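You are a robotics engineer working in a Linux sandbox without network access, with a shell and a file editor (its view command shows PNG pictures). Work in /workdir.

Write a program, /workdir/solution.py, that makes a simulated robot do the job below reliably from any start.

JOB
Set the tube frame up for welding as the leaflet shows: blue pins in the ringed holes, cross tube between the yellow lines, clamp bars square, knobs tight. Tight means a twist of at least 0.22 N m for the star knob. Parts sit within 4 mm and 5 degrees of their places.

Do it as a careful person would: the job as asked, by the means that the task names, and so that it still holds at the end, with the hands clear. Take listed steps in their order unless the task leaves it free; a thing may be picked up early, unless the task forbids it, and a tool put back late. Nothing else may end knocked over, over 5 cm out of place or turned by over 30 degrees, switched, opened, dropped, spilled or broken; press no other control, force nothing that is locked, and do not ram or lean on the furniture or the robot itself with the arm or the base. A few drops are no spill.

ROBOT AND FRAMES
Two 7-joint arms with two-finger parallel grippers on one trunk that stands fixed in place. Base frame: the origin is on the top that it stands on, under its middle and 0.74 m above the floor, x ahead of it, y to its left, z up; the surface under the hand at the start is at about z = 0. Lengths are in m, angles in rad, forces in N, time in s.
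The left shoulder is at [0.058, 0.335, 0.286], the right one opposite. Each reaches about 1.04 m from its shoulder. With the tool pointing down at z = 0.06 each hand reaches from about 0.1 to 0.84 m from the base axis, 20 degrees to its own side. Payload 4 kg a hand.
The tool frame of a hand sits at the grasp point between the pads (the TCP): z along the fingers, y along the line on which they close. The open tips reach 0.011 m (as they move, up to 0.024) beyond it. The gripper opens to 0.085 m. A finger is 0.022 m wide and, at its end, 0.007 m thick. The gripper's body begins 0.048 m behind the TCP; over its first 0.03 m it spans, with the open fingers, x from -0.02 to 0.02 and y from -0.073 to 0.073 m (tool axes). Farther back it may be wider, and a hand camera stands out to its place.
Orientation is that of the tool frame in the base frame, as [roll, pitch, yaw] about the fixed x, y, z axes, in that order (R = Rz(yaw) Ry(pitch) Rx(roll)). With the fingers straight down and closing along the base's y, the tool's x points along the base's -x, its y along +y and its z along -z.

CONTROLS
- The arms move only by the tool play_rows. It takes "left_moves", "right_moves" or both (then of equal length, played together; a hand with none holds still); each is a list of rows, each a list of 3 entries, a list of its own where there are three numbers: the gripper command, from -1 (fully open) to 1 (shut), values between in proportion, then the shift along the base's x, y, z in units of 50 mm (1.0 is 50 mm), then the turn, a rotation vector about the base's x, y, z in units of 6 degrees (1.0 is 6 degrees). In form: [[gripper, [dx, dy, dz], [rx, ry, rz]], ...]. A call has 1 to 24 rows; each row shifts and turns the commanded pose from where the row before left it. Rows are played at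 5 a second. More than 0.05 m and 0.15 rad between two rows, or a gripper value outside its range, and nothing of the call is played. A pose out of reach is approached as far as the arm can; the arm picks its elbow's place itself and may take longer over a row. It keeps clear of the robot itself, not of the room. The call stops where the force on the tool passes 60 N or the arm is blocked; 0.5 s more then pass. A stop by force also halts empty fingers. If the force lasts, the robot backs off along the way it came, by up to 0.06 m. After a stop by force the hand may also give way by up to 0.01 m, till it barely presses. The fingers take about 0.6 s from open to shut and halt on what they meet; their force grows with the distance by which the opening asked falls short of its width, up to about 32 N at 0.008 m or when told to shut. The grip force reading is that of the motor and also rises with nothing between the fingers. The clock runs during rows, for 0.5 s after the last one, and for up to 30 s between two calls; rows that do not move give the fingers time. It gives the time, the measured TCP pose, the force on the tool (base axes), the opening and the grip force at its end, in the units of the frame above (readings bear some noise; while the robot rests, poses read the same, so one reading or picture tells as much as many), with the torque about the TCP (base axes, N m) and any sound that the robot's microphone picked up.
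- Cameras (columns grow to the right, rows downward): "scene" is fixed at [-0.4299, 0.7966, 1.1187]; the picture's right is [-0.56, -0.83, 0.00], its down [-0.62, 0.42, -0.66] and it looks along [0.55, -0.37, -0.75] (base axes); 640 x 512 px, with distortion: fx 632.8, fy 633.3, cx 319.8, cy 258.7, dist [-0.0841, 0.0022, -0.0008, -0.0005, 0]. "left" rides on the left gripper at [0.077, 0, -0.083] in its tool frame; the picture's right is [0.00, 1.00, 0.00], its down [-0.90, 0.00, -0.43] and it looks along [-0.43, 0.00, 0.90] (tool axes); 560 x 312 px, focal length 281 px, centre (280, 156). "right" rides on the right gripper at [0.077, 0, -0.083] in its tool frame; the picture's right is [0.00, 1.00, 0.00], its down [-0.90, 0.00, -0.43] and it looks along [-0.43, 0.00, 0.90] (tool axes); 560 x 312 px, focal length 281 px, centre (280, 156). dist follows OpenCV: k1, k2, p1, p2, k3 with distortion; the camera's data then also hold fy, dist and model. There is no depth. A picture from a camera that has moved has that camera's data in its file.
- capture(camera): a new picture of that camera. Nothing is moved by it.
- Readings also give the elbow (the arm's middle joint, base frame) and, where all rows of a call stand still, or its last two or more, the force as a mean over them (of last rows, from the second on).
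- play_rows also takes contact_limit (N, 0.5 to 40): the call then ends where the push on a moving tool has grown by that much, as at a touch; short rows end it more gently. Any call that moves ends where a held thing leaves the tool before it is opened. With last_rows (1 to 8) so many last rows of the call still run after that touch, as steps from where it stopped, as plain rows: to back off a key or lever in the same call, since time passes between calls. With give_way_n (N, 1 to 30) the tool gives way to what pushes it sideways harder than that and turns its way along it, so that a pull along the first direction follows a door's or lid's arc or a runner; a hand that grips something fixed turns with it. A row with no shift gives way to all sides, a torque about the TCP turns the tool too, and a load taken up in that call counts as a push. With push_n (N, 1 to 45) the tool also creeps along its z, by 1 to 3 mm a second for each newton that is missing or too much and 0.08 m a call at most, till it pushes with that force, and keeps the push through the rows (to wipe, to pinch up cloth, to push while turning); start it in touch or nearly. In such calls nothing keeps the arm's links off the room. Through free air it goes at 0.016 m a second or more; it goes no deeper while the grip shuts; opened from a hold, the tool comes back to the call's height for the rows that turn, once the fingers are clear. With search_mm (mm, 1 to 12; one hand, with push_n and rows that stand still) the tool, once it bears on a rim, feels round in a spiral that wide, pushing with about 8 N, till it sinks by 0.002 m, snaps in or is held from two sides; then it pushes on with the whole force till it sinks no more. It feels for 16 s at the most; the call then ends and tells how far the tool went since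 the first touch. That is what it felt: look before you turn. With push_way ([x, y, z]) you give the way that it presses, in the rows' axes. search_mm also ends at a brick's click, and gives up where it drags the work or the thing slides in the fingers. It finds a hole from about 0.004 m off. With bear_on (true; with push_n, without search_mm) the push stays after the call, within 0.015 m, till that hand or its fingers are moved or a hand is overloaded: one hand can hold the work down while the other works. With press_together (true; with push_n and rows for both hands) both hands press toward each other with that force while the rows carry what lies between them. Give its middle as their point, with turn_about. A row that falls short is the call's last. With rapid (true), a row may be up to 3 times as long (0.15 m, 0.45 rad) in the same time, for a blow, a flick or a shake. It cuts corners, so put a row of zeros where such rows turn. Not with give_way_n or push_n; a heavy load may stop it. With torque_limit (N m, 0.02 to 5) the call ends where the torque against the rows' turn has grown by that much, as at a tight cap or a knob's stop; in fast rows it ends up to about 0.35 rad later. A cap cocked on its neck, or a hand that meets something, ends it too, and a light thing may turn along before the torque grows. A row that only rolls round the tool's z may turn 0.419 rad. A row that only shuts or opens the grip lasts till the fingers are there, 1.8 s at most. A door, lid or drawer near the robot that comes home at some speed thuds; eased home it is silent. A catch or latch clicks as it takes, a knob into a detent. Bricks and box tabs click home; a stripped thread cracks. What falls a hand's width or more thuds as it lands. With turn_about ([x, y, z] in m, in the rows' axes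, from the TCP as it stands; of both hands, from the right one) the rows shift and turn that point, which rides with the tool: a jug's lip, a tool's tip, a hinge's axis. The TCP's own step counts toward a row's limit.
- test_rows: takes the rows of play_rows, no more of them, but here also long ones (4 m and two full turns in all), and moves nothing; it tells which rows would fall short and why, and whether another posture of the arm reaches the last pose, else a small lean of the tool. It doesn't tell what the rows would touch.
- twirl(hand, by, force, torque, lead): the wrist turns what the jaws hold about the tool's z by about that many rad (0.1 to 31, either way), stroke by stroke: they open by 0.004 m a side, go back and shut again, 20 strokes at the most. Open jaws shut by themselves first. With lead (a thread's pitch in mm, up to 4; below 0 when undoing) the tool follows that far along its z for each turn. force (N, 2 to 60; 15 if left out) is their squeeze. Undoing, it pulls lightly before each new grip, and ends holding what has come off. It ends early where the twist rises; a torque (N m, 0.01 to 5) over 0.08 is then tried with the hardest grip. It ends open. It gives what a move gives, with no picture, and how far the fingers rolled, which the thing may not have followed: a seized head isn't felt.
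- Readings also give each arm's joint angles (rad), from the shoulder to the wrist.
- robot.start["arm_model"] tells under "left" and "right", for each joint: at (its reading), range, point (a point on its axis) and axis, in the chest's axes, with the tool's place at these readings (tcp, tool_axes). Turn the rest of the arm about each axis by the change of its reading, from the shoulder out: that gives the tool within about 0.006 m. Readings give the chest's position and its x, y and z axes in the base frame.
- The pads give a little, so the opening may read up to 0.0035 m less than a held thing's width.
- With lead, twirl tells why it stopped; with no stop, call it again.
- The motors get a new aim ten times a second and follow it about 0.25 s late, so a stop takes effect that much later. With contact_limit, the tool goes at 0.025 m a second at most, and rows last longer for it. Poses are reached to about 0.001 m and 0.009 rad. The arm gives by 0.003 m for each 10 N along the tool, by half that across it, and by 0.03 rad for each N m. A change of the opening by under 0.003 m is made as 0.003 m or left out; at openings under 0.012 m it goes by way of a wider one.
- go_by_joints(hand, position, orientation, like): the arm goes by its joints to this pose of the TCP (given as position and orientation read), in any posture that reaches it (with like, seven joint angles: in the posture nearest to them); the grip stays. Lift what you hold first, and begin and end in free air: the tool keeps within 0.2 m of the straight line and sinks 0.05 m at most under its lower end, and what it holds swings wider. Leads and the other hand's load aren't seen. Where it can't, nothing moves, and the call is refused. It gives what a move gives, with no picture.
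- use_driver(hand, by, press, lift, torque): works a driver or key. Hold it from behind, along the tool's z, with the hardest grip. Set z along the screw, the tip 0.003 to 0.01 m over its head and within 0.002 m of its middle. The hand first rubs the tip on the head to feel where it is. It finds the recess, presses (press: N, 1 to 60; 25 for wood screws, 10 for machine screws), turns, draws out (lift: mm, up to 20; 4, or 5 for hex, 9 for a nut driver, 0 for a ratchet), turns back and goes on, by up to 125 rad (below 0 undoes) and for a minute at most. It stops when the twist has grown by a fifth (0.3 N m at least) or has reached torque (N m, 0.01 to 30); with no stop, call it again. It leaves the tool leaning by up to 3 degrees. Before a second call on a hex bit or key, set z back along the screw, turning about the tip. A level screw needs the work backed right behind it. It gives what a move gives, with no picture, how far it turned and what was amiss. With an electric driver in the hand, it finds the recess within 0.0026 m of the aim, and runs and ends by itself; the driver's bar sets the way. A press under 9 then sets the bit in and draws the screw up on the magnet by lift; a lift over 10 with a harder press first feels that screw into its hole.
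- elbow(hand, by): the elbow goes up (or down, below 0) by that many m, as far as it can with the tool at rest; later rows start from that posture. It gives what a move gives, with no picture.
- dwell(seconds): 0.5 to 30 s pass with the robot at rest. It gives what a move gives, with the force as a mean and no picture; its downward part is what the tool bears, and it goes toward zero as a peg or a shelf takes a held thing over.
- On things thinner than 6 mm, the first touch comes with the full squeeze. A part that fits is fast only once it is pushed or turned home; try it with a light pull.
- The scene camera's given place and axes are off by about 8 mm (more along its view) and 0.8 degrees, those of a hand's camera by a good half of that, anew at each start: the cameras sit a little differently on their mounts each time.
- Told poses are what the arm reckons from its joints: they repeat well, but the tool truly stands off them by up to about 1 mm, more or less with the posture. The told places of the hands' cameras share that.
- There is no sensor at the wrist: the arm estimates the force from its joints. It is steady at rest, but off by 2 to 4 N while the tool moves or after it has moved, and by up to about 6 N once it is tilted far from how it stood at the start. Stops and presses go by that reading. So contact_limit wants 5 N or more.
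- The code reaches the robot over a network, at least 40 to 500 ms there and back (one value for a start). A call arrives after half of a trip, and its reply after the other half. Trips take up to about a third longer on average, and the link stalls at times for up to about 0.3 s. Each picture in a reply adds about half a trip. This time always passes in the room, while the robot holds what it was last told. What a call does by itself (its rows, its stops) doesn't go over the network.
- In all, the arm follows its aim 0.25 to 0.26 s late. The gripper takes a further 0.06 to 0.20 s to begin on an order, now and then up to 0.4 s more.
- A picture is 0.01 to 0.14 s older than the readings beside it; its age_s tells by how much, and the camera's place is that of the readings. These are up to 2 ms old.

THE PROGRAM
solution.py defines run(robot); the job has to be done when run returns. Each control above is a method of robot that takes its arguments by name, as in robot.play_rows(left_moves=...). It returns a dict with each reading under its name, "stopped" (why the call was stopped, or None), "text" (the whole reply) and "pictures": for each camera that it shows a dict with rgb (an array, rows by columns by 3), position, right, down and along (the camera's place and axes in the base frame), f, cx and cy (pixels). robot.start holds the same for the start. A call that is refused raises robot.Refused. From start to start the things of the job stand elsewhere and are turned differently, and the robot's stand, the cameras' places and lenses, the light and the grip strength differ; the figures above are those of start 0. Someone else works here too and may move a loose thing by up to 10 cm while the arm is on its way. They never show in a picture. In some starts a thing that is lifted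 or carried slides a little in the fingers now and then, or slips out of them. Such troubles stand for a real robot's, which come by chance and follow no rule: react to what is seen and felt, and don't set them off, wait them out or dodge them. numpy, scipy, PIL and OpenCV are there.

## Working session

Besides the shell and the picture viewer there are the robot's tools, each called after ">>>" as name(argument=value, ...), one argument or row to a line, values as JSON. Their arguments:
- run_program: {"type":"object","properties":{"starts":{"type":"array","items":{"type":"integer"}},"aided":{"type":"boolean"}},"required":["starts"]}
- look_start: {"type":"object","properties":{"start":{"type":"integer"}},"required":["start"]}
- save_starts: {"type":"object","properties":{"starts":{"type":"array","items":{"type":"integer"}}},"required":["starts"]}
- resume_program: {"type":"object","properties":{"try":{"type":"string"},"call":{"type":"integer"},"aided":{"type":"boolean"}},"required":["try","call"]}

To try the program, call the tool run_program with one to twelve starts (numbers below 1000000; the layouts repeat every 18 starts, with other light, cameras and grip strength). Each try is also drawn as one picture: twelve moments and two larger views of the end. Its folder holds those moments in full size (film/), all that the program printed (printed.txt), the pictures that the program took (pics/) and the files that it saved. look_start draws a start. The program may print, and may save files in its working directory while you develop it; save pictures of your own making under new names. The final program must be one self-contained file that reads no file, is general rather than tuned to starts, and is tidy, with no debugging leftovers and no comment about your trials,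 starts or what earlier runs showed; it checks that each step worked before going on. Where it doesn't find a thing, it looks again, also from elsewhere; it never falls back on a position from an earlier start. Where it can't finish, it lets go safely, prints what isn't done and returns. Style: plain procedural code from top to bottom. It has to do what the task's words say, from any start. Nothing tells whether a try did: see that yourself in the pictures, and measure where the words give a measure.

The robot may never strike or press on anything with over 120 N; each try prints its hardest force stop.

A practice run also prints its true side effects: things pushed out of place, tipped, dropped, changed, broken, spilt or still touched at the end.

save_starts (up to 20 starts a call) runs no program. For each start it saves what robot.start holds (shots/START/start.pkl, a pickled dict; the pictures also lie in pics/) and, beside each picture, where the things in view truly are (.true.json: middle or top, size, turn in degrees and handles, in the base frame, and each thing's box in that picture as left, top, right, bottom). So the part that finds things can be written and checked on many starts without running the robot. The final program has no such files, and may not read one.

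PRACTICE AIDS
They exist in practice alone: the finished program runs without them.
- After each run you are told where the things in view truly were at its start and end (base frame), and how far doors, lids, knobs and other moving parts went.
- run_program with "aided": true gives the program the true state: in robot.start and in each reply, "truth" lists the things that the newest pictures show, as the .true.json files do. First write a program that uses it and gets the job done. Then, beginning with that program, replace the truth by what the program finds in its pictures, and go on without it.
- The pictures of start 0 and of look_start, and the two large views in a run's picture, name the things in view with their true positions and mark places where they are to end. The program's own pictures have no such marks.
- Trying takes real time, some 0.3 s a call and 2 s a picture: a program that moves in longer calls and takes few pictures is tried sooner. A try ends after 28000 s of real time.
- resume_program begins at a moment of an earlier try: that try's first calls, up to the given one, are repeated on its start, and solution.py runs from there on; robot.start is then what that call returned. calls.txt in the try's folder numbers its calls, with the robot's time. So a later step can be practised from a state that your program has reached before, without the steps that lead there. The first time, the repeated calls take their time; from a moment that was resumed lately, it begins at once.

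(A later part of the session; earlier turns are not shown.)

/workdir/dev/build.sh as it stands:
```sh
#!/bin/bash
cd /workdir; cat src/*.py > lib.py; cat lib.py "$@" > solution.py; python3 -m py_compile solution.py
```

>>> run_program(
  starts=[110,111,112,113,114,115,116,117,90,91,92,95],
)

```text
start 110: the program ran to its end; ended at 687 s after 486 calls; force stops 0; side effects: none; picture: runs/030_start110/film.png
truly, at the start (base frame, m): stop pin middle [0.189, 0.032, 0.025], turned -135.0 degrees; stop pin middle [0.148, -0.009, 0.025], turned -135.0 degrees; stop pin middle [0.107, -0.05, 0.025], turned -135.0 degrees; stop pin middle [0.232, -0.01, 0.025], turned -135.0 degrees; stop pin middle [0.191, -0.051, 0.025], turned -135.0 degrees; stop pin middle [0.15, -0.092, 0.025], turned -135.0 degrees; long mitred tube middle [0.747, 0.398, 0.01], turned -54.0 degrees; short mitred tube middle [0.664, 0.272, 0.01], turned -149.0 degrees; clamp bar middle [0.082, -0.159, 0.005], turned -146.0 degrees; long mitred tube middle [0.896, 0.379, 0.01], turned -33.0 degrees; short mitred tube middle [0.702, 0.216, 0.01], turned -152.0 degrees; clamp bar middle [-0.06, -0.107, 0.005], turned -143.0 degrees; cross tube middle [0.787, 0.115, 0.01], turned -165.0 degrees; star knob middle [0.254, -0.12, 0.012], turned -143.0 degrees; star knob middle [0.205, -0.236, 0.012], turned -112.0 degrees; leaflet middle [0.554, -0.072, 0.133], turned -149.0 degrees
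truly, at the end (base frame, m): stop pin middle [0.434, 0.28, 0.039], turned -78.0 degrees; stop pin middle [0.269, 0.166, 0.039], turned -100.0 degrees; stop pin middle [0.284, 0.056, 0.039], turned -118.0 degrees; stop pin middle [0.548, 0.115, 0.039], turned -101.0 degrees; stop pin middle [0.532, 0.226, 0.039], turned -72.0 degrees; stop pin middle [0.383, 0.002, 0.039], turned -102.0 degrees; long mitred tube middle [0.453, 0.077, 0.046], turned 35.0 degrees; short mitred tube middle [0.514, 0.213, 0.046], turned 124.0 degrees; clamp bar middle [0.082, -0.161, 0.005], turned -151.0 degrees; long mitred tube middle [0.364, 0.204, 0.046], turned -145.0 degrees; short mitred tube middle [0.304, 0.068, 0.046], turned -56.0 degrees; clamp bar middle [0.47, 0.185, 0.061], turned 35.0 degrees; cross tube middle [0.409, 0.14, 0.046], turned -56.0 degrees; star knob middle [0.254, -0.12, 0.012], turned -143.0 degrees; star knob middle [0.205, -0.236, 0.012], turned -112.0 degrees; welding rod pack middle [0.261, -0.386, 0.025], turned -143.0 degrees
Trouble: the left hand was stopped: stopped in row 4 (left hand): the arm was blocked (hand on the other arm); the commanded pose is now the measured one.
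Trouble: the clamp bar slipped out of the left hand.
Trouble: no way was found to move the clamp bar.
Trouble: no way was found to move the clamp bar.
Trouble: no way was found to move the clamp bar.
Trouble: no way was found to move the clamp bar.
Trouble: no way was found to move the clamp bar.
Trouble: no way was found to move the clamp bar.
Trouble: no way was found to move the clamp bar.
Trouble: no way was found to move the clamp bar.
Trouble: no way was found to move the clamp bar.
Trouble: no way was found to move the clamp bar.
Trouble: no way was found to move the clamp bar.
Not done: the clamp bar at (0.075, 0.000) on the jig.
Not done: the knob at (-0.075, 0.000) on the jig.
Not done: the knob at (0.075, 0.000) on the jig.

start 111: the program ran to its end; ended at 1016 s after 505 calls; force stops 0; side effects: none; picture: runs/030_start111/film.png
truly, at the start (base frame, m): stop pin middle [0.391, -0.075, 0.025], turned -62.0 degrees; stop pin middle [0.418, -0.127, 0.025], turned -62.0 degrees; stop pin middle [0.445, -0.178, 0.025], turned -62.0 degrees; stop pin middle [0.444, -0.047, 0.025], turned -62.0 degrees; stop pin middle [0.471, -0.098, 0.025], turned -62.0 degrees; stop pin middle [0.498, -0.15, 0.025], turned -62.0 degrees; long mitred tube middle [0.235, 0.642, 0.01], turned 26.0 degrees; short mitred tube middle [0.329, 0.491, 0.01], turned -72.0 degrees; clamp bar middle [0.386, -0.259, 0.005], turned -82.0 degrees; long mitred tube middle [0.272, 0.735, 0.01], turned -171.0 degrees; short mitred tube middle [0.382, 0.494, 0.01], turned -81.0 degrees; clamp bar middle [0.522, -0.329, 0.005], turned -62.0 degrees; cross tube middle [0.43, 0.515, 0.01], turned -75.0 degrees; star knob middle [0.598, -0.007, 0.012], turned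 -112.0 degrees; star knob middle [0.592, -0.18, 0.012], turned 158.0 degrees; welding wire pack middle [0.556, 0.736, 0.025], turned -88.0 degrees
truly, at the end (base frame, m): stop pin middle [0.317, 0.331, 0.039], turned -9.0 degrees; stop pin middle [0.355, 0.034, 0.039], turned -32.0 degrees; stop pin middle [0.422, 0.295, 0.039], turned -10.0 degrees; stop pin middle [0.448, 0.097, 0.039], turned -52.0 degrees; stop pin middle [0.249, 0.071, 0.039], turned -32.0 degrees; stop pin middle [0.223, 0.269, 0.039], turned -10.0 degrees; long mitred tube middle [0.259, 0.173, 0.046], turned -83.0 degrees; short mitred tube middle [0.32, 0.309, 0.046], turned -173.0 degrees; clamp bar middle [0.345, 0.109, 0.061], turned -83.0 degrees; long mitred tube middle [0.413, 0.193, 0.046], turned 97.0 degrees; short mitred tube middle [0.351, 0.056, 0.046], turned 7.0 degrees; clamp bar middle [0.326, 0.257, 0.061], turned -83.0 degrees; cross tube middle [0.335, 0.183, 0.046], turned -173.0 degrees; star knob middle [0.326, 0.256, 0.078], turned -98.0 degrees; star knob middle [0.344, 0.109, 0.078], turned 179.0 degrees; oilstone case middle [0.428, -0.531, 0.023], turned -87.0 degrees

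start 112: the program ran to its end; ended at 1192 s after 588 calls; force stops 0; side effects: none; picture: runs/030_start112/film.png
truly, at the start (base frame, m): stop pin middle [0.201, -0.069, 0.025], turned -164.0 degrees; stop pin middle [0.145, -0.086, 0.025], turned -164.0 degrees; stop pin middle [0.089, -0.102, 0.025], turned -164.0 degrees; stop pin middle [0.217, -0.127, 0.025], turned -164.0 degrees; stop pin middle [0.162, -0.143, 0.025], turned -164.0 degrees; stop pin middle [0.106, -0.159, 0.025], turned -164.0 degrees; long mitred tube middle [0.742, 0.316, 0.01], turned -56.0 degrees; short mitred tube middle [0.631, 0.274, 0.01], turned -167.0 degrees; clamp bar middle [0.001, -0.147, 0.005], turned -154.0 degrees; long mitred tube middle [0.806, 0.387, 0.01], turned 144.0 degrees; short mitred tube middle [0.649, 0.188, 0.01], turned -139.0 degrees; clamp bar middle [-0.08, -0.172, 0.005], turned -129.0 degrees; cross tube middle [0.707, 0.148, 0.01], turned -146.0 degrees; star knob middle [0.344, -0.199, 0.012], turned -120.0 degrees; star knob middle [0.187, -0.28, 0.012], turned -161.0 degrees; leaflet middle [0.583, -0.082, 0.133], turned -148.0 degrees
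truly, at the end (base frame, m): stop pin middle [0.497, 0.081, 0.039], turned -132.0 degrees; stop pin middle [0.39, 0.249, 0.039], turned -109.0 degrees; stop pin middle [0.233, 0.029, 0.039], turned -132.0 degrees; stop pin middle [0.486, 0.192, 0.039], turned -109.0 degrees; stop pin middle [0.329, -0.028, 0.039], turned -132.0 degrees; stop pin middle [0.221, 0.142, 0.039], turned -109.0 degrees; long mitred tube middle [0.401, 0.046, 0.046], turned 33.0 degrees; short mitred tube middle [0.467, 0.179, 0.046], turned 122.0 degrees; clamp bar middle [0.296, 0.07, 0.061], turned -147.0 degrees; long mitred tube middle [0.317, 0.176, 0.046], turned -147.0 degrees; short mitred tube middle [0.251, 0.043, 0.046], turned -57.0 degrees; clamp bar middle [0.423, 0.151, 0.061], turned -147.0 degrees; cross tube middle [0.359, 0.11, 0.046], turned -57.0 degrees; star knob middle [0.422, 0.15, 0.078], turned -112.0 degrees; star knob middle [0.295, 0.07, 0.078], turned -155.0 degrees; welding rod pack middle [0.194, -0.41, 0.025], turned -145.0 degrees
Trouble: the clamp bar slipped out of the right hand.
Trouble: the clamp bar slipped out of the right hand.

start 113: the program ran to its end; ended at 1131 s after 567 calls; force stops 0; side effects: none; picture: runs/030_start113/film.png
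truly, at the start (base frame, m): stop pin middle [0.284, -0.126, 0.025], turned -116.0 degrees; stop pin middle [0.259, -0.178, 0.025], turned -116.0 degrees; stop pin middle [0.234, -0.231, 0.025], turned -116.0 degrees; stop pin middle [0.338, -0.152, 0.025], turned -116.0 degrees; stop pin middle [0.313, -0.205, 0.025], turned -116.0 degrees; stop pin middle [0.288, -0.257, 0.025], turned -116.0 degrees; long mitred tube middle [0.602, 0.482, 0.01], turned -29.0 degrees; short mitred tube middle [0.512, 0.393, 0.01], turned -118.0 degrees; clamp bar middle [0.117, -0.25, 0.005], turned -120.0 degrees; long mitred tube middle [0.638, 0.54, 0.01], turned -28.0 degrees; short mitred tube middle [0.598, 0.336, 0.01], turned -111.0 degrees; clamp bar middle [0.103, -0.164, 0.005], turned -107.0 degrees; cross tube middle [0.641, 0.285, 0.01], turned -123.0 degrees; star knob middle [0.488, -0.183, 0.012], turned -148.0 degrees; star knob middle [0.348, -0.311, 0.012], turned -116.0 degrees; beech pin block middle [0.286, -0.192, 0.011], turned -116.0 degrees
truly, at the end (base frame, m): stop pin middle [0.407, -0.011, 0.039], turned -103.0 degrees; stop pin middle [0.448, 0.255, 0.039], turned -57.0 degrees; stop pin middle [0.336, 0.263, 0.039], turned -59.0 degrees; stop pin middle [0.508, 0.16, 0.039], turned -79.0 degrees; stop pin middle [0.234, 0.09, 0.039], turned -106.0 degrees; stop pin middle [0.295, -0.004, 0.039], turned -102.0 degrees; long mitred tube middle [0.438, 0.086, 0.046], turned 59.0 degrees; short mitred tube middle [0.436, 0.236, 0.046], turned 150.0 degrees; clamp bar middle [0.333, 0.061, 0.061], turned -121.0 degrees; long mitred tube middle [0.304, 0.165, 0.046], turned -121.0 degrees; short mitred tube middle [0.307, 0.016, 0.046], turned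 -30.0 degrees; clamp bar middle [0.41, 0.19, 0.061], turned -120.0 degrees; cross tube middle [0.37, 0.126, 0.046], turned -31.0 degrees; star knob middle [0.408, 0.189, 0.078], turned -132.0 degrees; star knob middle [0.332, 0.06, 0.078], turned -120.0 degrees; welding rod pack middle [0.459, -0.414, 0.025], turned -119.0 degrees
Trouble: the short tube was not gripped.

start 114: the program ran to its end; ended at 1283 s after 653 calls; force stops 0; side effects: none; picture: runs/030_start114/film.png
truly, at the start (base frame, m): stop pin middle [0.152, -0.048, 0.025], turned -136.0 degrees; stop pin middle [0.11, -0.089, 0.025], turned -136.0 degrees; stop pin middle [0.068, -0.129, 0.025], turned -136.0 degrees; stop pin middle [0.194, -0.092, 0.025], turned -136.0 degrees; stop pin middle [0.152, -0.132, 0.025], turned -136.0 degrees; stop pin middle [0.11, -0.172, 0.025], turned -136.0 degrees; long mitred tube middle [0.569, 0.463, 0.01], turned -46.0 degrees; short mitred tube middle [0.548, 0.282, 0.01], turned -158.0 degrees; clamp bar middle [-0.025, -0.161, 0.005], turned -120.0 degrees; long mitred tube middle [0.72, 0.428, 0.01], turned -56.0 degrees; short mitred tube middle [0.628, 0.265, 0.01], turned -136.0 degrees; clamp bar middle [-0.117, -0.189, 0.005], turned -149.0 degrees; cross tube middle [0.639, 0.206, 0.01], turned -148.0 degrees; star knob middle [0.245, -0.204, 0.012], turned -103.0 degrees; star knob middle [0.191, -0.329, 0.012], turned -112.0 degrees; leaflet middle [0.578, -0.09, 0.133], turned -137.0 degrees
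truly, at the end (base frame, m): stop pin middle [0.328, 0.236, 0.039], turned -71.0 degrees; stop pin middle [0.325, -0.048, 0.039], turned -114.0 degrees; stop pin middle [0.219, -0.011, 0.039], turned -138.0 degrees; stop pin middle [0.469, 0.092, 0.039], turned -92.0 degrees; stop pin middle [0.434, 0.199, 0.039], turned -70.0 degrees; stop pin middle [0.185, 0.096, 0.039], turned -115.0 degrees; long mitred tube middle [0.381, 0.039, 0.046], turned 44.0 degrees; short mitred tube middle [0.235, 0.005, 0.046], turned -46.0 degrees; clamp bar middle [0.272, 0.042, 0.061], turned -136.0 degrees; long mitred tube middle [0.272, 0.149, 0.046], turned -136.0 degrees; short mitred tube middle [0.418, 0.183, 0.046], turned 134.0 degrees; clamp bar middle [0.38, 0.146, 0.061], turned 44.0 degrees; cross tube middle [0.327, 0.094, 0.046], turned 134.0 degrees; star knob middle [0.38, 0.145, 0.078], turned -91.0 degrees; star knob middle [0.272, 0.04, 0.078], turned -111.0 degrees; welding rod pack middle [0.27, -0.45, 0.025], turned -134.0 degrees
Trouble: the short tube was not gripped.

start 115: the program ran to its end; ended at 1258 s after 588 calls; force stops 0; side effects: none; picture: runs/030_start115/film.png
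truly, at the start (base frame, m): stop pin middle [0.17, -0.058, 0.025], turned -131.0 degrees; stop pin middle [0.132, -0.102, 0.025], turned -131.0 degrees; stop pin middle [0.094, -0.146, 0.025], turned -131.0 degrees; stop pin middle [0.216, -0.098, 0.025], turned -131.0 degrees; stop pin middle [0.178, -0.142, 0.025], turned -131.0 degrees; stop pin middle [0.14, -0.185, 0.025], turned -131.0 degrees; long mitred tube middle [0.663, 0.402, 0.01], turned -50.0 degrees; short mitred tube middle [0.562, 0.318, 0.01], turned -165.0 degrees; clamp bar middle [0.02, -0.189, 0.005], turned -132.0 degrees; long mitred tube middle [0.749, 0.425, 0.01], turned -58.0 degrees; short mitred tube middle [0.607, 0.232, 0.01], turned -149.0 degrees; clamp bar middle [-0.074, -0.229, 0.005], turned -167.0 degrees; cross tube middle [0.688, 0.202, 0.01], turned -153.0 degrees; star knob middle [0.298, -0.262, 0.012], turned -132.0 degrees; star knob middle [0.196, -0.313, 0.012], turned -149.0 degrees; leaflet middle [0.524, -0.111, 0.133], turned -133.0 degrees
truly, at the end (base frame, m): stop pin middle [0.32, -0.023, 0.039], turned -112.0 degrees; stop pin middle [0.444, 0.217, 0.039], turned -65.0 degrees; stop pin middle [0.217, 0.019, 0.039], turned -112.0 degrees; stop pin middle [0.472, 0.109, 0.039], turned -86.0 degrees; stop pin middle [0.34, 0.26, 0.039], turned -67.0 degrees; stop pin middle [0.188, 0.128, 0.039], turned 161.0 degrees; long mitred tube middle [0.381, 0.06, 0.046], turned 41.0 degrees; short mitred tube middle [0.426, 0.202, 0.046], turned 131.0 degrees; clamp bar middle [0.274, 0.069, 0.061], turned 41.0 degrees; long mitred tube middle [0.279, 0.177, 0.046], turned -139.0 degrees; short mitred tube middle [0.234, 0.034, 0.046], turned -49.0 degrees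; clamp bar middle [0.386, 0.168, 0.061], turned 41.0 degrees; cross tube middle [0.33, 0.119, 0.046], turned -49.0 degrees; star knob middle [0.385, 0.168, 0.078], turned 151.0 degrees; star knob middle [0.272, 0.068, 0.078], turned -151.0 degrees; welding rod pack middle [0.244, -0.422, 0.025], turned -137.0 degrees
Trouble: the short tube slipped out of the left hand.

start 116: the program ran to its end; ended at 1211 s after 634 calls; force stops 0; side effects: none; picture: runs/030_start116/film.png
truly, at the start (base frame, m): stop pin middle [0.206, -0.024, 0.025], turned -143.0 degrees; stop pin middle [0.159, -0.058, 0.025], turned -143.0 degrees; stop pin middle [0.113, -0.093, 0.025], turned -143.0 degrees; stop pin middle [0.242, -0.072, 0.025], turned -143.0 degrees; stop pin middle [0.195, -0.107, 0.025], turned -143.0 degrees; stop pin middle [0.149, -0.141, 0.025], turned -143.0 degrees; long mitred tube middle [0.666, 0.439, 0.01], turned -40.0 degrees; short mitred tube middle [0.548, 0.379, 0.01], turned 65.0 degrees; clamp bar middle [0.048, -0.173, 0.005], turned -135.0 degrees; long mitred tube middle [0.751, 0.445, 0.01], turned -37.0 degrees; short mitred tube middle [0.62, 0.309, 0.01], turned -109.0 degrees; clamp bar middle [-0.053, -0.201, 0.005], turned -134.0 degrees; cross tube middle [0.727, 0.232, 0.01], turned -167.0 degrees; star knob middle [0.264, -0.16, 0.012], turned -139.0 degrees; star knob middle [0.403, -0.229, 0.012], turned -142.0 degrees; leaflet middle [0.595, -0.057, 0.133], turned -135.0 degrees
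truly, at the end (base frame, m): stop pin middle [0.387, -0.009, 0.039], turned -116.0 degrees; stop pin middle [0.369, 0.274, 0.039], turned -75.0 degrees; stop pin middle [0.278, 0.02, 0.039], turned -140.0 degrees; stop pin middle [0.478, 0.245, 0.039], turned -97.0 degrees; stop pin middle [0.519, 0.141, 0.039], turned -95.0 degrees; stop pin middle [0.236, 0.125, 0.039], turned -143.0 degrees; long mitred tube middle [0.436, 0.081, 0.046], turned 49.0 degrees; short mitred tube middle [0.293, 0.038, 0.046], turned -42.0 degrees; clamp bar middle [0.328, 0.077, 0.061], turned -132.0 degrees; long mitred tube middle [0.32, 0.185, 0.046], turned -132.0 degrees; short mitred tube middle [0.463, 0.228, 0.046], turned 139.0 degrees; clamp bar middle [0.428, 0.189, 0.061], turned 49.0 degrees; cross tube middle [0.378, 0.132, 0.046], turned 138.0 degrees; star knob middle [0.427, 0.188, 0.078], turned -110.0 degrees; star knob middle [0.327, 0.076, 0.078], turned -155.0 degrees; welding rod pack middle [0.36, -0.414, 0.025], turned -130.0 degrees

start 117: the program ran to its end; ended at 1198 s after 554 calls; force stops 0; side effects: none; picture: runs/030_start117/film.png
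truly, at the start (base frame, m): stop pin middle [0.362, -0.144, 0.025], turned -100.0 degrees; stop pin middle [0.352, -0.201, 0.025], turned -100.0 degrees; stop pin middle [0.342, -0.258, 0.025], turned -100.0 degrees; stop pin middle [0.421, -0.155, 0.025], turned -100.0 degrees; stop pin middle [0.411, -0.212, 0.025], turned -100.0 degrees; stop pin middle [0.401, -0.269, 0.025], turned -100.0 degrees; long mitred tube middle [0.458, 0.52, 0.01], turned -5.0 degrees; short mitred tube middle [0.429, 0.396, 0.01], turned -85.0 degrees; clamp bar middle [0.197, -0.216, 0.005], turned -100.0 degrees; long mitred tube middle [0.294, 0.62, 0.01], turned -22.0 degrees; short mitred tube middle [0.497, 0.379, 0.01], turned -95.0 degrees; clamp bar middle [0.215, -0.358, 0.005], turned -127.0 degrees; cross tube middle [0.627, 0.373, 0.01], turned -67.0 degrees; star knob middle [0.486, -0.152, 0.012], turned -177.0 degrees; star knob middle [0.54, -0.327, 0.012], turned -157.0 degrees; leaflet middle [0.667, 0.071, 0.133], turned -94.0 degrees
truly, at the end (base frame, m): stop pin middle [0.368, 0.258, 0.039], turned -60.0 degrees; stop pin middle [0.448, 0.0, 0.039], turned -83.0 degrees; stop pin middle [0.344, -0.042, 0.039], turned -60.0 degrees; stop pin middle [0.247, 0.017, 0.039], turned -61.0 degrees; stop pin middle [0.464, 0.199, 0.039], turned -60.0 degrees; stop pin middle [0.264, 0.216, 0.039], turned -36.0 degrees; long mitred tube middle [0.433, 0.102, 0.046], turned 85.0 degrees; short mitred tube middle [0.366, 0.235, 0.046], turned 175.0 degrees; clamp bar middle [0.362, 0.182, 0.061], turned -95.0 degrees; long mitred tube middle [0.278, 0.114, 0.046], turned -95.0 degrees; short mitred tube middle [0.345, -0.02, 0.046], turned -5.0 degrees; clamp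 bar middle [0.349, 0.033, 0.061], turned -94.0 degrees; cross tube middle [0.356, 0.108, 0.046], turned 175.0 degrees; star knob middle [0.348, 0.033, 0.078], turned -166.0 degrees; star knob middle [0.361, 0.181, 0.078], turned -116.0 degrees; oilstone case middle [0.295, -0.61, 0.023], turned -99.0 degrees
Trouble: the fingers met something beside the short tube.
Trouble: the short tube is no longer where it was.

start 90: the program ran to its end; ended at 1243 s after 620 calls; force stops 0; side effects: none; picture: runs/030_start90/film.png
truly, at the start (base frame, m): stop pin middle [0.398, -0.046, 0.025], turned -90.0 degrees; stop pin middle [0.399, -0.104, 0.025], turned -90.0 degrees; stop pin middle [0.399, -0.162, 0.025], turned -90.0 degrees; stop pin middle [0.458, -0.045, 0.025], turned -90.0 degrees; stop pin middle [0.459, -0.103, 0.025], turned -90.0 degrees; stop pin middle [0.459, -0.161, 0.025], turned -90.0 degrees; long mitred tube middle [0.311, 0.618, 0.01], turned 18.0 degrees; short mitred tube middle [0.268, 0.474, 0.01], turned -99.0 degrees; clamp bar middle [0.455, -0.232, 0.005], turned -83.0 degrees; long mitred tube middle [0.301, 0.681, 0.01], turned 14.0 degrees; short mitred tube middle [0.351, 0.477, 0.01], turned -74.0 degrees; clamp bar middle [0.454, -0.321, 0.005], turned -65.0 degrees; cross tube middle [0.41, 0.487, 0.01], turned -85.0 degrees; star knob middle [0.678, 0.051, 0.012], turned -175.0 degrees; star knob middle [0.551, -0.11, 0.012], turned 112.0 degrees; beech pin block middle [0.429, -0.103, 0.011], turned -90.0 degrees
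truly, at the end (base frame, m): stop pin middle [0.445, 0.102, 0.039], turned -78.0 degrees; stop pin middle [0.357, 0.032, 0.039], turned -77.0 degrees; stop pin middle [0.295, 0.327, 0.039], turned -32.0 degrees; stop pin middle [0.403, 0.299, 0.039], turned -49.0 degrees; stop pin middle [0.249, 0.061, 0.039], turned -55.0 degrees; stop pin middle [0.208, 0.257, 0.039], turned -29.0 degrees; long mitred tube middle [0.25, 0.164, 0.046], turned -78.0 degrees; short mitred tube middle [0.355, 0.055, 0.046], turned 12.0 degrees; clamp bar middle [0.311, 0.253, 0.061], turned 102.0 degrees; long mitred tube middle [0.402, 0.196, 0.046], turned 102.0 degrees; short mitred tube middle [0.3, 0.304, 0.046], turned -168.0 degrees; clamp bar middle [0.342, 0.106, 0.061], turned -78.0 degrees; cross tube middle [0.326, 0.179, 0.046], turned -168.0 degrees; star knob middle [0.341, 0.107, 0.078], turned 136.0 degrees; star knob middle [0.31, 0.254, 0.078], turned 130.0 degrees; punch holder middle [0.261, -0.677, 0.008], turned 12.0 degrees
Not done: the cross tube at (0.000, 0.000) on the jig.

start 91: the program ran to its end; ended at 1180 s after 501 calls; force stops 0; side effects: none; picture: runs/030_start91/film.png
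truly, at the start (base frame, m): stop pin middle [0.394, -0.104, 0.025], turned -109.0 degrees; stop pin middle [0.375, -0.158, 0.025], turned -109.0 degrees; stop pin middle [0.355, -0.213, 0.025], turned -109.0 degrees; stop pin middle [0.45, -0.124, 0.025], turned -109.0 degrees; stop pin middle [0.431, -0.178, 0.025], turned -109.0 degrees; stop pin middle [0.412, -0.233, 0.025], turned -109.0 degrees; long mitred tube middle [0.499, 0.549, 0.01], turned -12.0 degrees; short mitred tube middle [0.387, 0.427, 0.01], turned -88.0 degrees; clamp bar middle [0.218, -0.225, 0.005], turned -76.0 degrees; long mitred tube middle [0.545, 0.653, 0.01], turned -11.0 degrees; short mitred tube middle [0.52, 0.41, 0.01], turned -83.0 degrees; clamp bar middle [0.301, -0.38, 0.005], turned -92.0 degrees; cross tube middle [0.596, 0.4, 0.01], turned -110.0 degrees; star knob middle [0.54, -0.164, 0.012], turned -94.0 degrees; star knob middle [0.554, -0.246, 0.012], turned -93.0 degrees; beech pin block middle [0.403, -0.168, 0.011], turned -109.0 degrees
truly, at the end (base frame, m): stop pin middle [0.303, 0.259, 0.039], turned -76.0 degrees; stop pin middle [0.412, 0.287, 0.039], turned -54.0 degrees; stop pin middle [0.26, 0.064, 0.039], turned -99.0 degrees; stop pin middle [0.499, 0.217, 0.039], turned -77.0 degrees; stop pin middle [0.457, 0.021, 0.039], turned -100.0 degrees; stop pin middle [0.347, -0.007, 0.039], turned -99.0 degrees; long mitred tube middle [0.455, 0.124, 0.046], turned 78.0 degrees; short mitred tube middle [0.407, 0.264, 0.046], turned 168.0 degrees; clamp bar middle [0.396, 0.213, 0.061], turned -102.0 degrees; long mitred tube middle [0.303, 0.156, 0.046], turned -102.0 degrees; short mitred tube middle [0.352, 0.016, 0.046], turned -13.0 degrees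; clamp bar middle [0.364, 0.067, 0.061], turned -102.0 degrees; cross tube middle [0.379, 0.14, 0.046], turned 168.0 degrees; star knob middle [0.364, 0.065, 0.078], turned -78.0 degrees; star knob middle [0.396, 0.212, 0.078], turned -61.0 degrees; oilstone case middle [0.227, -0.564, 0.023], turned -106.0 degrees

start 92: the program ran to its end; ended at 1465 s after 730 calls; force stops 0; side effects: none; picture: runs/030_start92/film.png
truly, at the start (base frame, m): stop pin middle [0.189, 0.032, 0.025], turned -135.0 degrees; stop pin middle [0.148, -0.009, 0.025], turned -135.0 degrees; stop pin middle [0.107, -0.05, 0.025], turned -135.0 degrees; stop pin middle [0.232, -0.01, 0.025], turned -135.0 degrees; stop pin middle [0.191, -0.051, 0.025], turned -135.0 degrees; stop pin middle [0.15, -0.092, 0.025], turned -135.0 degrees; long mitred tube middle [0.747, 0.398, 0.01], turned -54.0 degrees; short mitred tube middle [0.664, 0.272, 0.01], turned -149.0 degrees; clamp bar middle [0.082, -0.159, 0.005], turned -146.0 degrees; long mitred tube middle [0.896, 0.379, 0.01], turned -33.0 degrees; short mitred tube middle [0.702, 0.216, 0.01], turned -152.0 degrees; clamp bar middle [-0.06, -0.107, 0.005], turned -143.0 degrees; cross tube middle [0.787, 0.115, 0.01], turned -165.0 degrees; star knob middle [0.254, -0.12, 0.012], turned -143.0 degrees; star knob middle [0.205, -0.236, 0.012], turned -112.0 degrees; leaflet middle [0.554, -0.072, 0.133], turned -149.0 degrees
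truly, at the end (base frame, m): stop pin middle [0.434, 0.28, 0.039], turned -73.0 degrees; stop pin middle [0.269, 0.167, 0.039], turned -98.0 degrees; stop pin middle [0.284, 0.056, 0.039], turned -131.0 degrees; stop pin middle [0.548, 0.115, 0.039], turned -101.0 degrees; stop pin middle [0.532, 0.226, 0.039], turned -75.0 degrees; stop pin middle [0.383, 0.002, 0.039], turned -100.0 degrees; long mitred tube middle [0.452, 0.077, 0.046], turned 34.0 degrees; short mitred tube middle [0.513, 0.215, 0.046], turned 124.0 degrees; clamp bar middle [0.47, 0.183, 0.061], turned -145.0 degrees; long mitred tube middle [0.364, 0.205, 0.046], turned -145.0 degrees; short mitred tube middle [0.302, 0.07, 0.046], turned -55.0 degrees; clamp bar middle [0.347, 0.098, 0.061], turned -145.0 degrees; cross tube middle [0.407, 0.142, 0.046], turned -55.0 degrees; star knob middle [0.471, 0.182, 0.078], turned -65.0 degrees; star knob middle [0.347, 0.099, 0.078], turned 61.0 degrees; welding rod pack middle [0.261, -0.386, 0.025], turned -143.0 degrees
Trouble: the pin slipped out of the left hand.
Trouble: the knob slipped out of the left hand.
solution.py:1894: RuntimeWarning: invalid value encountered in arccos
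  turn = np.arccos(min(1.0, facing if part.kind in ROUND + MITRED else abs(facing)))

start 95: the program ran to its end; ended at 1159 s after 599 calls; force stops 0; side effects: none; picture: runs/030_start95/film.png
truly, at the start (base frame, m): stop pin middle [0.284, -0.126, 0.025], turned -116.0 degrees; stop pin middle [0.259, -0.178, 0.025], turned -116.0 degrees; stop pin middle [0.234, -0.231, 0.025], turned -116.0 degrees; stop pin middle [0.338, -0.152, 0.025], turned -116.0 degrees; stop pin middle [0.313, -0.205, 0.025], turned -116.0 degrees; stop pin middle [0.288, -0.257, 0.025], turned -116.0 degrees; long mitred tube middle [0.602, 0.482, 0.01], turned -29.0 degrees; short mitred tube middle [0.512, 0.393, 0.01], turned -118.0 degrees; clamp bar middle [0.117, -0.25, 0.005], turned -120.0 degrees; long mitred tube middle [0.638, 0.54, 0.01], turned -28.0 degrees; short mitred tube middle [0.598, 0.336, 0.01], turned -111.0 degrees; clamp bar middle [0.103, -0.164, 0.005], turned -107.0 degrees; cross tube middle [0.641, 0.285, 0.01], turned -123.0 degrees; star knob middle [0.488, -0.183, 0.012], turned -148.0 degrees; star knob middle [0.348, -0.311, 0.012], turned -116.0 degrees; leaflet middle [0.675, 0.06, 0.133], turned -116.0 degrees
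truly, at the end (base frame, m): stop pin middle [0.407, -0.011, 0.039], turned -102.0 degrees; stop pin middle [0.448, 0.255, 0.039], turned -56.0 degrees; stop pin middle [0.335, 0.263, 0.039], turned -58.0 degrees; stop pin middle [0.509, 0.161, 0.039], turned -83.0 degrees; stop pin middle [0.234, 0.091, 0.039], turned -104.0 degrees; stop pin middle [0.295, -0.004, 0.039], turned -102.0 degrees; long mitred tube middle [0.438, 0.086, 0.046], turned 59.0 degrees; short mitred tube middle [0.436, 0.236, 0.046], turned 149.0 degrees; clamp bar middle [0.333, 0.061, 0.061], turned -120.0 degrees; long mitred tube middle [0.304, 0.165, 0.046], turned -121.0 degrees; short mitred tube middle [0.306, 0.016, 0.046], turned -31.0 degrees; clamp bar middle [0.41, 0.191, 0.061], turned -121.0 degrees; cross tube middle [0.373, 0.126, 0.046], turned 149.0 degrees; star knob middle [0.408, 0.189, 0.078], turned -137.0 degrees; star knob middle [0.332, 0.06, 0.078], turned -120.0 degrees; welding rod pack middle [0.459, -0.414, 0.025], turned -119.0 degrees
Trouble: the long tube slipped out of the left hand.
Trouble: the clamp bar was not gripped.
```

```bash
cd /workdir && cp solution.py good/solution_030.py && rm -rf good/src_030 && cp -r src good/src_030; ls runs/030_start110 runs/030_start110/film; ls runs/030_start110/pics | tail -12; tail -75 runs/030_start110/calls.txt | cut -c1-220
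```

```text
runs/030_start110:
calls.txt
film
film.png
pics
printed.txt
solution.py

runs/030_start110/film:
00_0s.png
01_30s.png
02_70s.png
03_96s.png
04_126s.png
05_161s.png
06_229s.png
07_284s.png
08_353s.png
09_440s.png
10_609s.png
11_687s.png
466_left.json
466_left.png
482_right.json
482_right.png
502_right.json
502_right.png
509_right.json
509_right.png
524_right.json
524_right.png
530_right.json
530_right.png
412 569.4 s play_rows
413 571.0 s play_rows
414 572.2 s play_rows
415 573.6 s play_rows
416 573.8 s test_rows
417 578.0 s play_rows
418 578.1 s capture
419 578.2 s test_rows
420 582.7 s play_rows
421 582.8 s capture
422 583.2 s test_rows
423 587.8 s play_rows
424 587.9 s test_rows
425 592.3 s play_rows
426 593.2 s elbow
427 594.4 s play_rows
428 594.5 s test_rows
429 599.7 s play_rows
430 601.4 s elbow
431 601.5 s test_rows
432 606.5 s play_rows
433 609.2 s elbow
434 609.3 s test_rows
435 614.3 s play_rows
436 614.4 s capture
437 614.6 s test_rows
438 616.2 s play_rows
439 617.2 s play_rows
440 618.2 s play_rows
441 619.2 s play_rows
442 620.6 s play_rows
443 622.3 s play_rows
444 624.3 s play_rows
445 624.4 s test_rows
446 628.9 s play_rows
447 629.8 s elbow
448 629.9 s test_rows
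449 634.3 s play_rows
450 634.4 s test_rows
451 638.8 s play_rows
452 638.9 s test_rows
453 643.3 s play_rows
454 644.5 s elbow
455 644.5 s capture
456 644.8 s test_rows
457 646.2 s play_rows
458 648.4 s play_rows
459 652.2 s play_rows
460 654.0 s play_rows
461 655.6 s play_rows
462 655.7 s capture
463 656.9 s play_rows
464 658.0 s play_rows
465 659.0 s play_rows
466 660.1 s play_rows
467 661.2 s play_rows
468 662.3 s play_rows
469 663.4 s play_rows
470 664.5 s play_rows
471 665.5 s play_rows
472 666.6 s play_rows
473 667.7 s play_rows
474 667.9 s test_rows
475 669.9 s play_rows
476 671.1 s elbow
477 671.2 s capture
478 671.4 s test_rows
479 675.0 s play_rows
480 675.1 s test_rows
481 678.5 s play_rows
482 678.6 s capture
483 679.0 s test_rows
484 683.2 s play_rows
485 683.3 s test_rows
486 687.3 s play_rows
```

View /workdir/runs/030_start110/film.png

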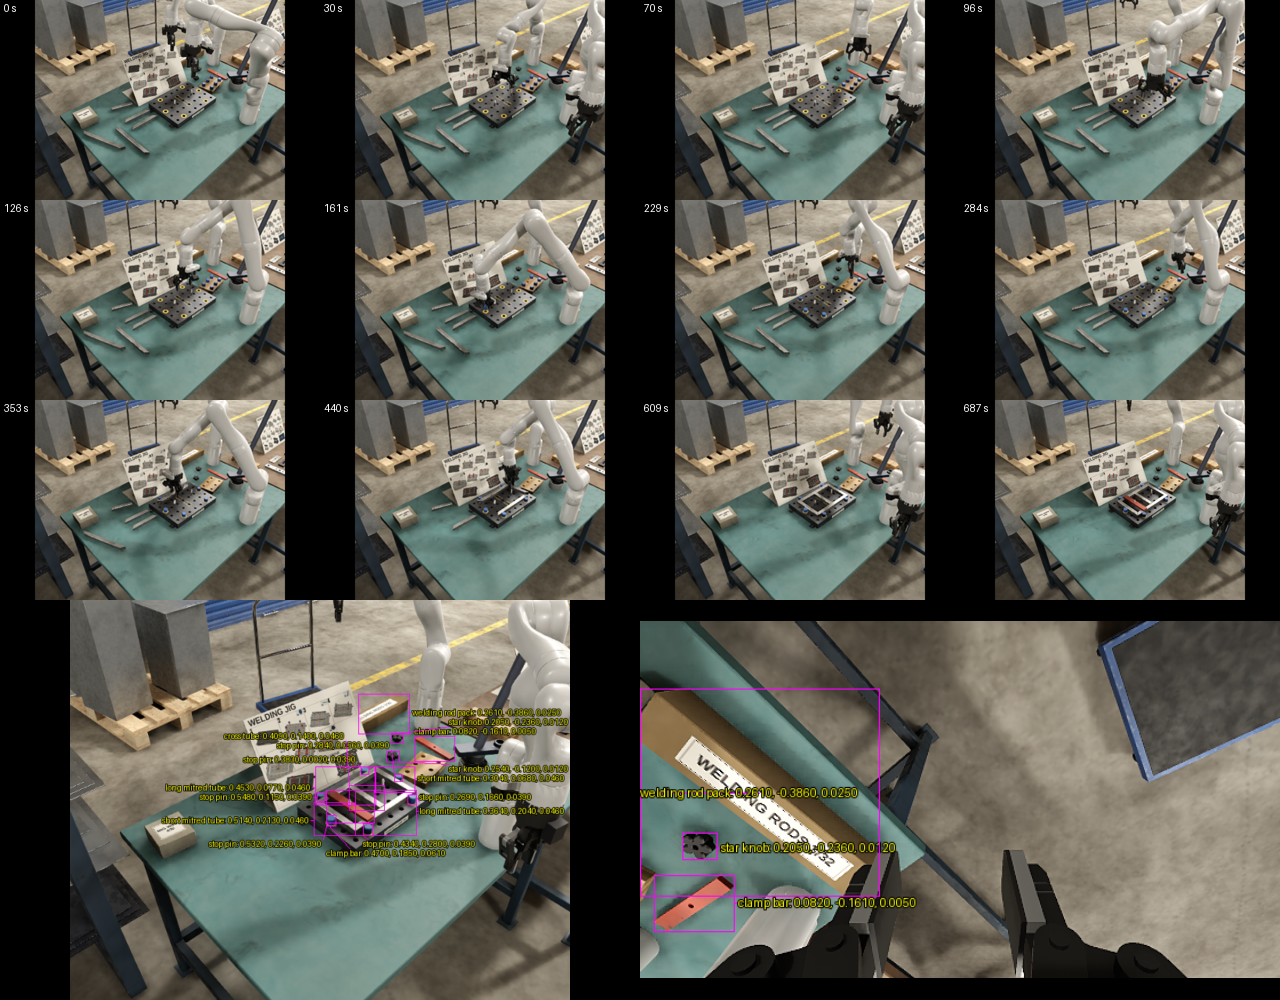

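```bash
cd /workdir && dev/build.sh dev/log.py; cat dev/st.py; cat dev/mont.py; cat dev/off.py
```

```text
from fal import *
import gzip
def state(run,n):
    r=R(); r.start=pickle.load(open('/workdir/shots/0/start.pkl','rb')); begin(r)
    d=pickle.load(gzip.open('/workdir/runs/%s/state_%d.pkl'%(run,n)))
    for k,v in d.items(): setattr(W,k,v)
def topview(c,half=0.16,size=400):
    g=np.stack(np.meshgrid(c[0]+np.linspace(half,-half,size),c[1]+np.linspace(half,-half,size),[0.0],indexing='ij'),-1)[:,:,0]
    im=np.repeat((map_value(W.heights.astype(np.float32),g)*3000).astype(np.uint8)[...,None],3,2); im[over_plate(g),2]=110
    for z,col in ((0.005,90),(0.06,140),(0.15,220)): im[block_distances(g+z*UP,np.array(tall_obstacles()))<0,1]=col
    for p in W.parts:
        for piece in PIECES[p.kind]:
            q=corners_of(p,piece); px=((c[:2]-q[:,:2])/half/2*size+size/2)[:,::-1]
            cv2.polylines(im,[cv2.convexHull(px.astype(np.int32))],True,(255,200,0),1)
    return im
import sys,glob,cv2,numpy as np
run=sys.argv[1]; fs=sorted(glob.glob(f'/workdir/runs/{run}/pics/*.png'),key=lambda f:(int(f.split('/')[-1].split('_')[0]),f))
cols=3
ims=[]
for a in sys.argv[2:]:
    if ':' in a:
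        lo,hi=a.split(':'); sel=fs[int(lo or 0):int(hi) if hi else None]
    elif a[0]=='n': sel=[f for f in fs if int(f.split('/')[-1].split('_')[0])==int(a[1:])]
    else: sel=[fs[int(a)]]
    for f in sel:
        im=cv2.resize(cv2.imread(f),(560,312)); cv2.putText(im,f.split('/')[-1][:-4],(4,14),0,0.5,(0,255,255),1); ims.append(im)
while len(ims)%cols: ims.append(ims[0]*0)
cv2.imwrite('/workdir/view/a.png',np.vstack([np.hstack(ims[k:k+cols]) for k in range(0,len(ims),cols)]))
import sys; sys.path.insert(0,'/workdir/dev')
from data import *
import json,re
def pics(run):
    fs=sorted(glob.glob(f'/workdir/runs/{run}/pics/*.png'),key=lambda f:(int(f.split('/')[-1].split('_')[0]),f))
    return [f for f in fs if not f.split('/')[-1].startswith('000')]
def vw(f,gap=0.032):
    j=json.load(open(f[:-4]+'.json')); j['rgb']=cv2.imread(f)[...,::-1].copy()
    return make_view(j,'left' if 'left' in f else 'right',gap)
def setup(run):
    r=R(); r.start=pickle.load(open('/workdir/shots/0/start.pkl','rb')); begin(r)
    fs=pics(run); txt=open(f'/workdir/runs/{run}/printed.txt').read()
    num=lambda s:np.array([float(x) for x in s.split()])
    for p,h,a,b in re.findall(r'p(\d+)\] calibrated (\w+) \[(.*?)\] \[(.*?)\]',txt):
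        W.plate=W.plate_for[h]=num(a); W.mount[h]=num(b); p=int(p)
        W.white[h]=plate_colour([vw(f,.085) for f in fs[p-7:p]])
    m=re.search(r'survey leaflet \[(.*?)\]',txt); W.leaflet=num(m.group(1)) if m else None
    return [None]+fs
```

>>> run_program(
  starts=[110,90],
  aided=true,
)

```text
start 110: the program ran to its end; ended at 1105 s after 551 calls; force stops 0; side effects: none; picture: runs/031_start110/film.png
truly, at the start (base frame, m): stop pin middle [0.189, 0.032, 0.025], turned -135.0 degrees; stop pin middle [0.148, -0.009, 0.025], turned -135.0 degrees; stop pin middle [0.107, -0.05, 0.025], turned -135.0 degrees; stop pin middle [0.232, -0.01, 0.025], turned -135.0 degrees; stop pin middle [0.191, -0.051, 0.025], turned -135.0 degrees; stop pin middle [0.15, -0.092, 0.025], turned -135.0 degrees; long mitred tube middle [0.747, 0.398, 0.01], turned -54.0 degrees; short mitred tube middle [0.664, 0.272, 0.01], turned -149.0 degrees; clamp bar middle [0.082, -0.159, 0.005], turned -146.0 degrees; long mitred tube middle [0.896, 0.379, 0.01], turned -33.0 degrees; short mitred tube middle [0.702, 0.216, 0.01], turned -152.0 degrees; clamp bar middle [-0.06, -0.107, 0.005], turned -143.0 degrees; cross tube middle [0.787, 0.115, 0.01], turned -165.0 degrees; star knob middle [0.254, -0.12, 0.012], turned -143.0 degrees; star knob middle [0.205, -0.236, 0.012], turned -112.0 degrees; leaflet middle [0.554, -0.072, 0.133], turned -149.0 degrees
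truly, at the end (base frame, m): stop pin middle [0.434, 0.28, 0.039], turned -76.0 degrees; stop pin middle [0.269, 0.167, 0.039], turned -112.0 degrees; stop pin middle [0.285, 0.055, 0.039], turned -124.0 degrees; stop pin middle [0.547, 0.115, 0.039], turned -100.0 degrees; stop pin middle [0.532, 0.226, 0.039], turned -79.0 degrees; stop pin middle [0.383, 0.001, 0.039], turned -102.0 degrees; long mitred tube middle [0.453, 0.077, 0.046], turned 35.0 degrees; short mitred tube middle [0.513, 0.214, 0.046], turned 125.0 degrees; clamp bar middle [0.47, 0.183, 0.061], turned -145.0 degrees; long mitred tube middle [0.364, 0.205, 0.046], turned -146.0 degrees; short mitred tube middle [0.303, 0.068, 0.046], turned -55.0 degrees; clamp bar middle [0.347, 0.098, 0.061], turned -146.0 degrees; cross tube middle [0.415, 0.131, 0.057], turned -56.0 degrees; star knob middle [0.469, 0.182, 0.078], turned -113.0 degrees; star knob middle [0.346, 0.097, 0.078], turned -110.0 degrees; welding rod pack middle [0.261, -0.386, 0.025], turned -143.0 degrees

start 90: the program ran to its end; ended at 1310 s after 667 calls; force stops 0; side effects: none; picture: runs/031_start90/film.png
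truly, at the start (base frame, m): stop pin middle [0.398, -0.046, 0.025], turned -90.0 degrees; stop pin middle [0.399, -0.104, 0.025], turned -90.0 degrees; stop pin middle [0.399, -0.162, 0.025], turned -90.0 degrees; stop pin middle [0.458, -0.045, 0.025], turned -90.0 degrees; stop pin middle [0.459, -0.103, 0.025], turned -90.0 degrees; stop pin middle [0.459, -0.161, 0.025], turned -90.0 degrees; long mitred tube middle [0.311, 0.618, 0.01], turned 18.0 degrees; short mitred tube middle [0.268, 0.474, 0.01], turned -99.0 degrees; clamp bar middle [0.455, -0.232, 0.005], turned -83.0 degrees; long mitred tube middle [0.301, 0.681, 0.01], turned 14.0 degrees; short mitred tube middle [0.351, 0.477, 0.01], turned -74.0 degrees; clamp bar middle [0.454, -0.321, 0.005], turned -65.0 degrees; cross tube middle [0.41, 0.487, 0.01], turned -85.0 degrees; star knob middle [0.678, 0.051, 0.012], turned -175.0 degrees; star knob middle [0.551, -0.11, 0.012], turned 112.0 degrees; beech pin block middle [0.429, -0.103, 0.011], turned -90.0 degrees
truly, at the end (base frame, m): stop pin middle [0.445, 0.103, 0.039], turned -79.0 degrees; stop pin middle [0.358, 0.033, 0.039], turned -78.0 degrees; stop pin middle [0.295, 0.327, 0.039], turned -32.0 degrees; stop pin middle [0.404, 0.298, 0.039], turned -56.0 degrees; stop pin middle [0.249, 0.061, 0.039], turned -56.0 degrees; stop pin middle [0.208, 0.257, 0.039], turned -31.0 degrees; long mitred tube middle [0.25, 0.163, 0.046], turned -78.0 degrees; short mitred tube middle [0.353, 0.055, 0.046], turned 12.0 degrees; clamp bar middle [0.312, 0.253, 0.061], turned 102.0 degrees; long mitred tube middle [0.403, 0.196, 0.046], turned 102.0 degrees; short mitred tube middle [0.301, 0.304, 0.046], turned -168.0 degrees;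 clamp bar middle [0.342, 0.106, 0.061], turned -78.0 degrees; cross tube middle [0.326, 0.179, 0.046], turned -168.0 degrees; star knob middle [0.343, 0.105, 0.078], turned -36.0 degrees; star knob middle [0.31, 0.254, 0.078], turned 141.0 degrees; punch holder middle [0.261, -0.677, 0.008], turned 12.0 degrees
```

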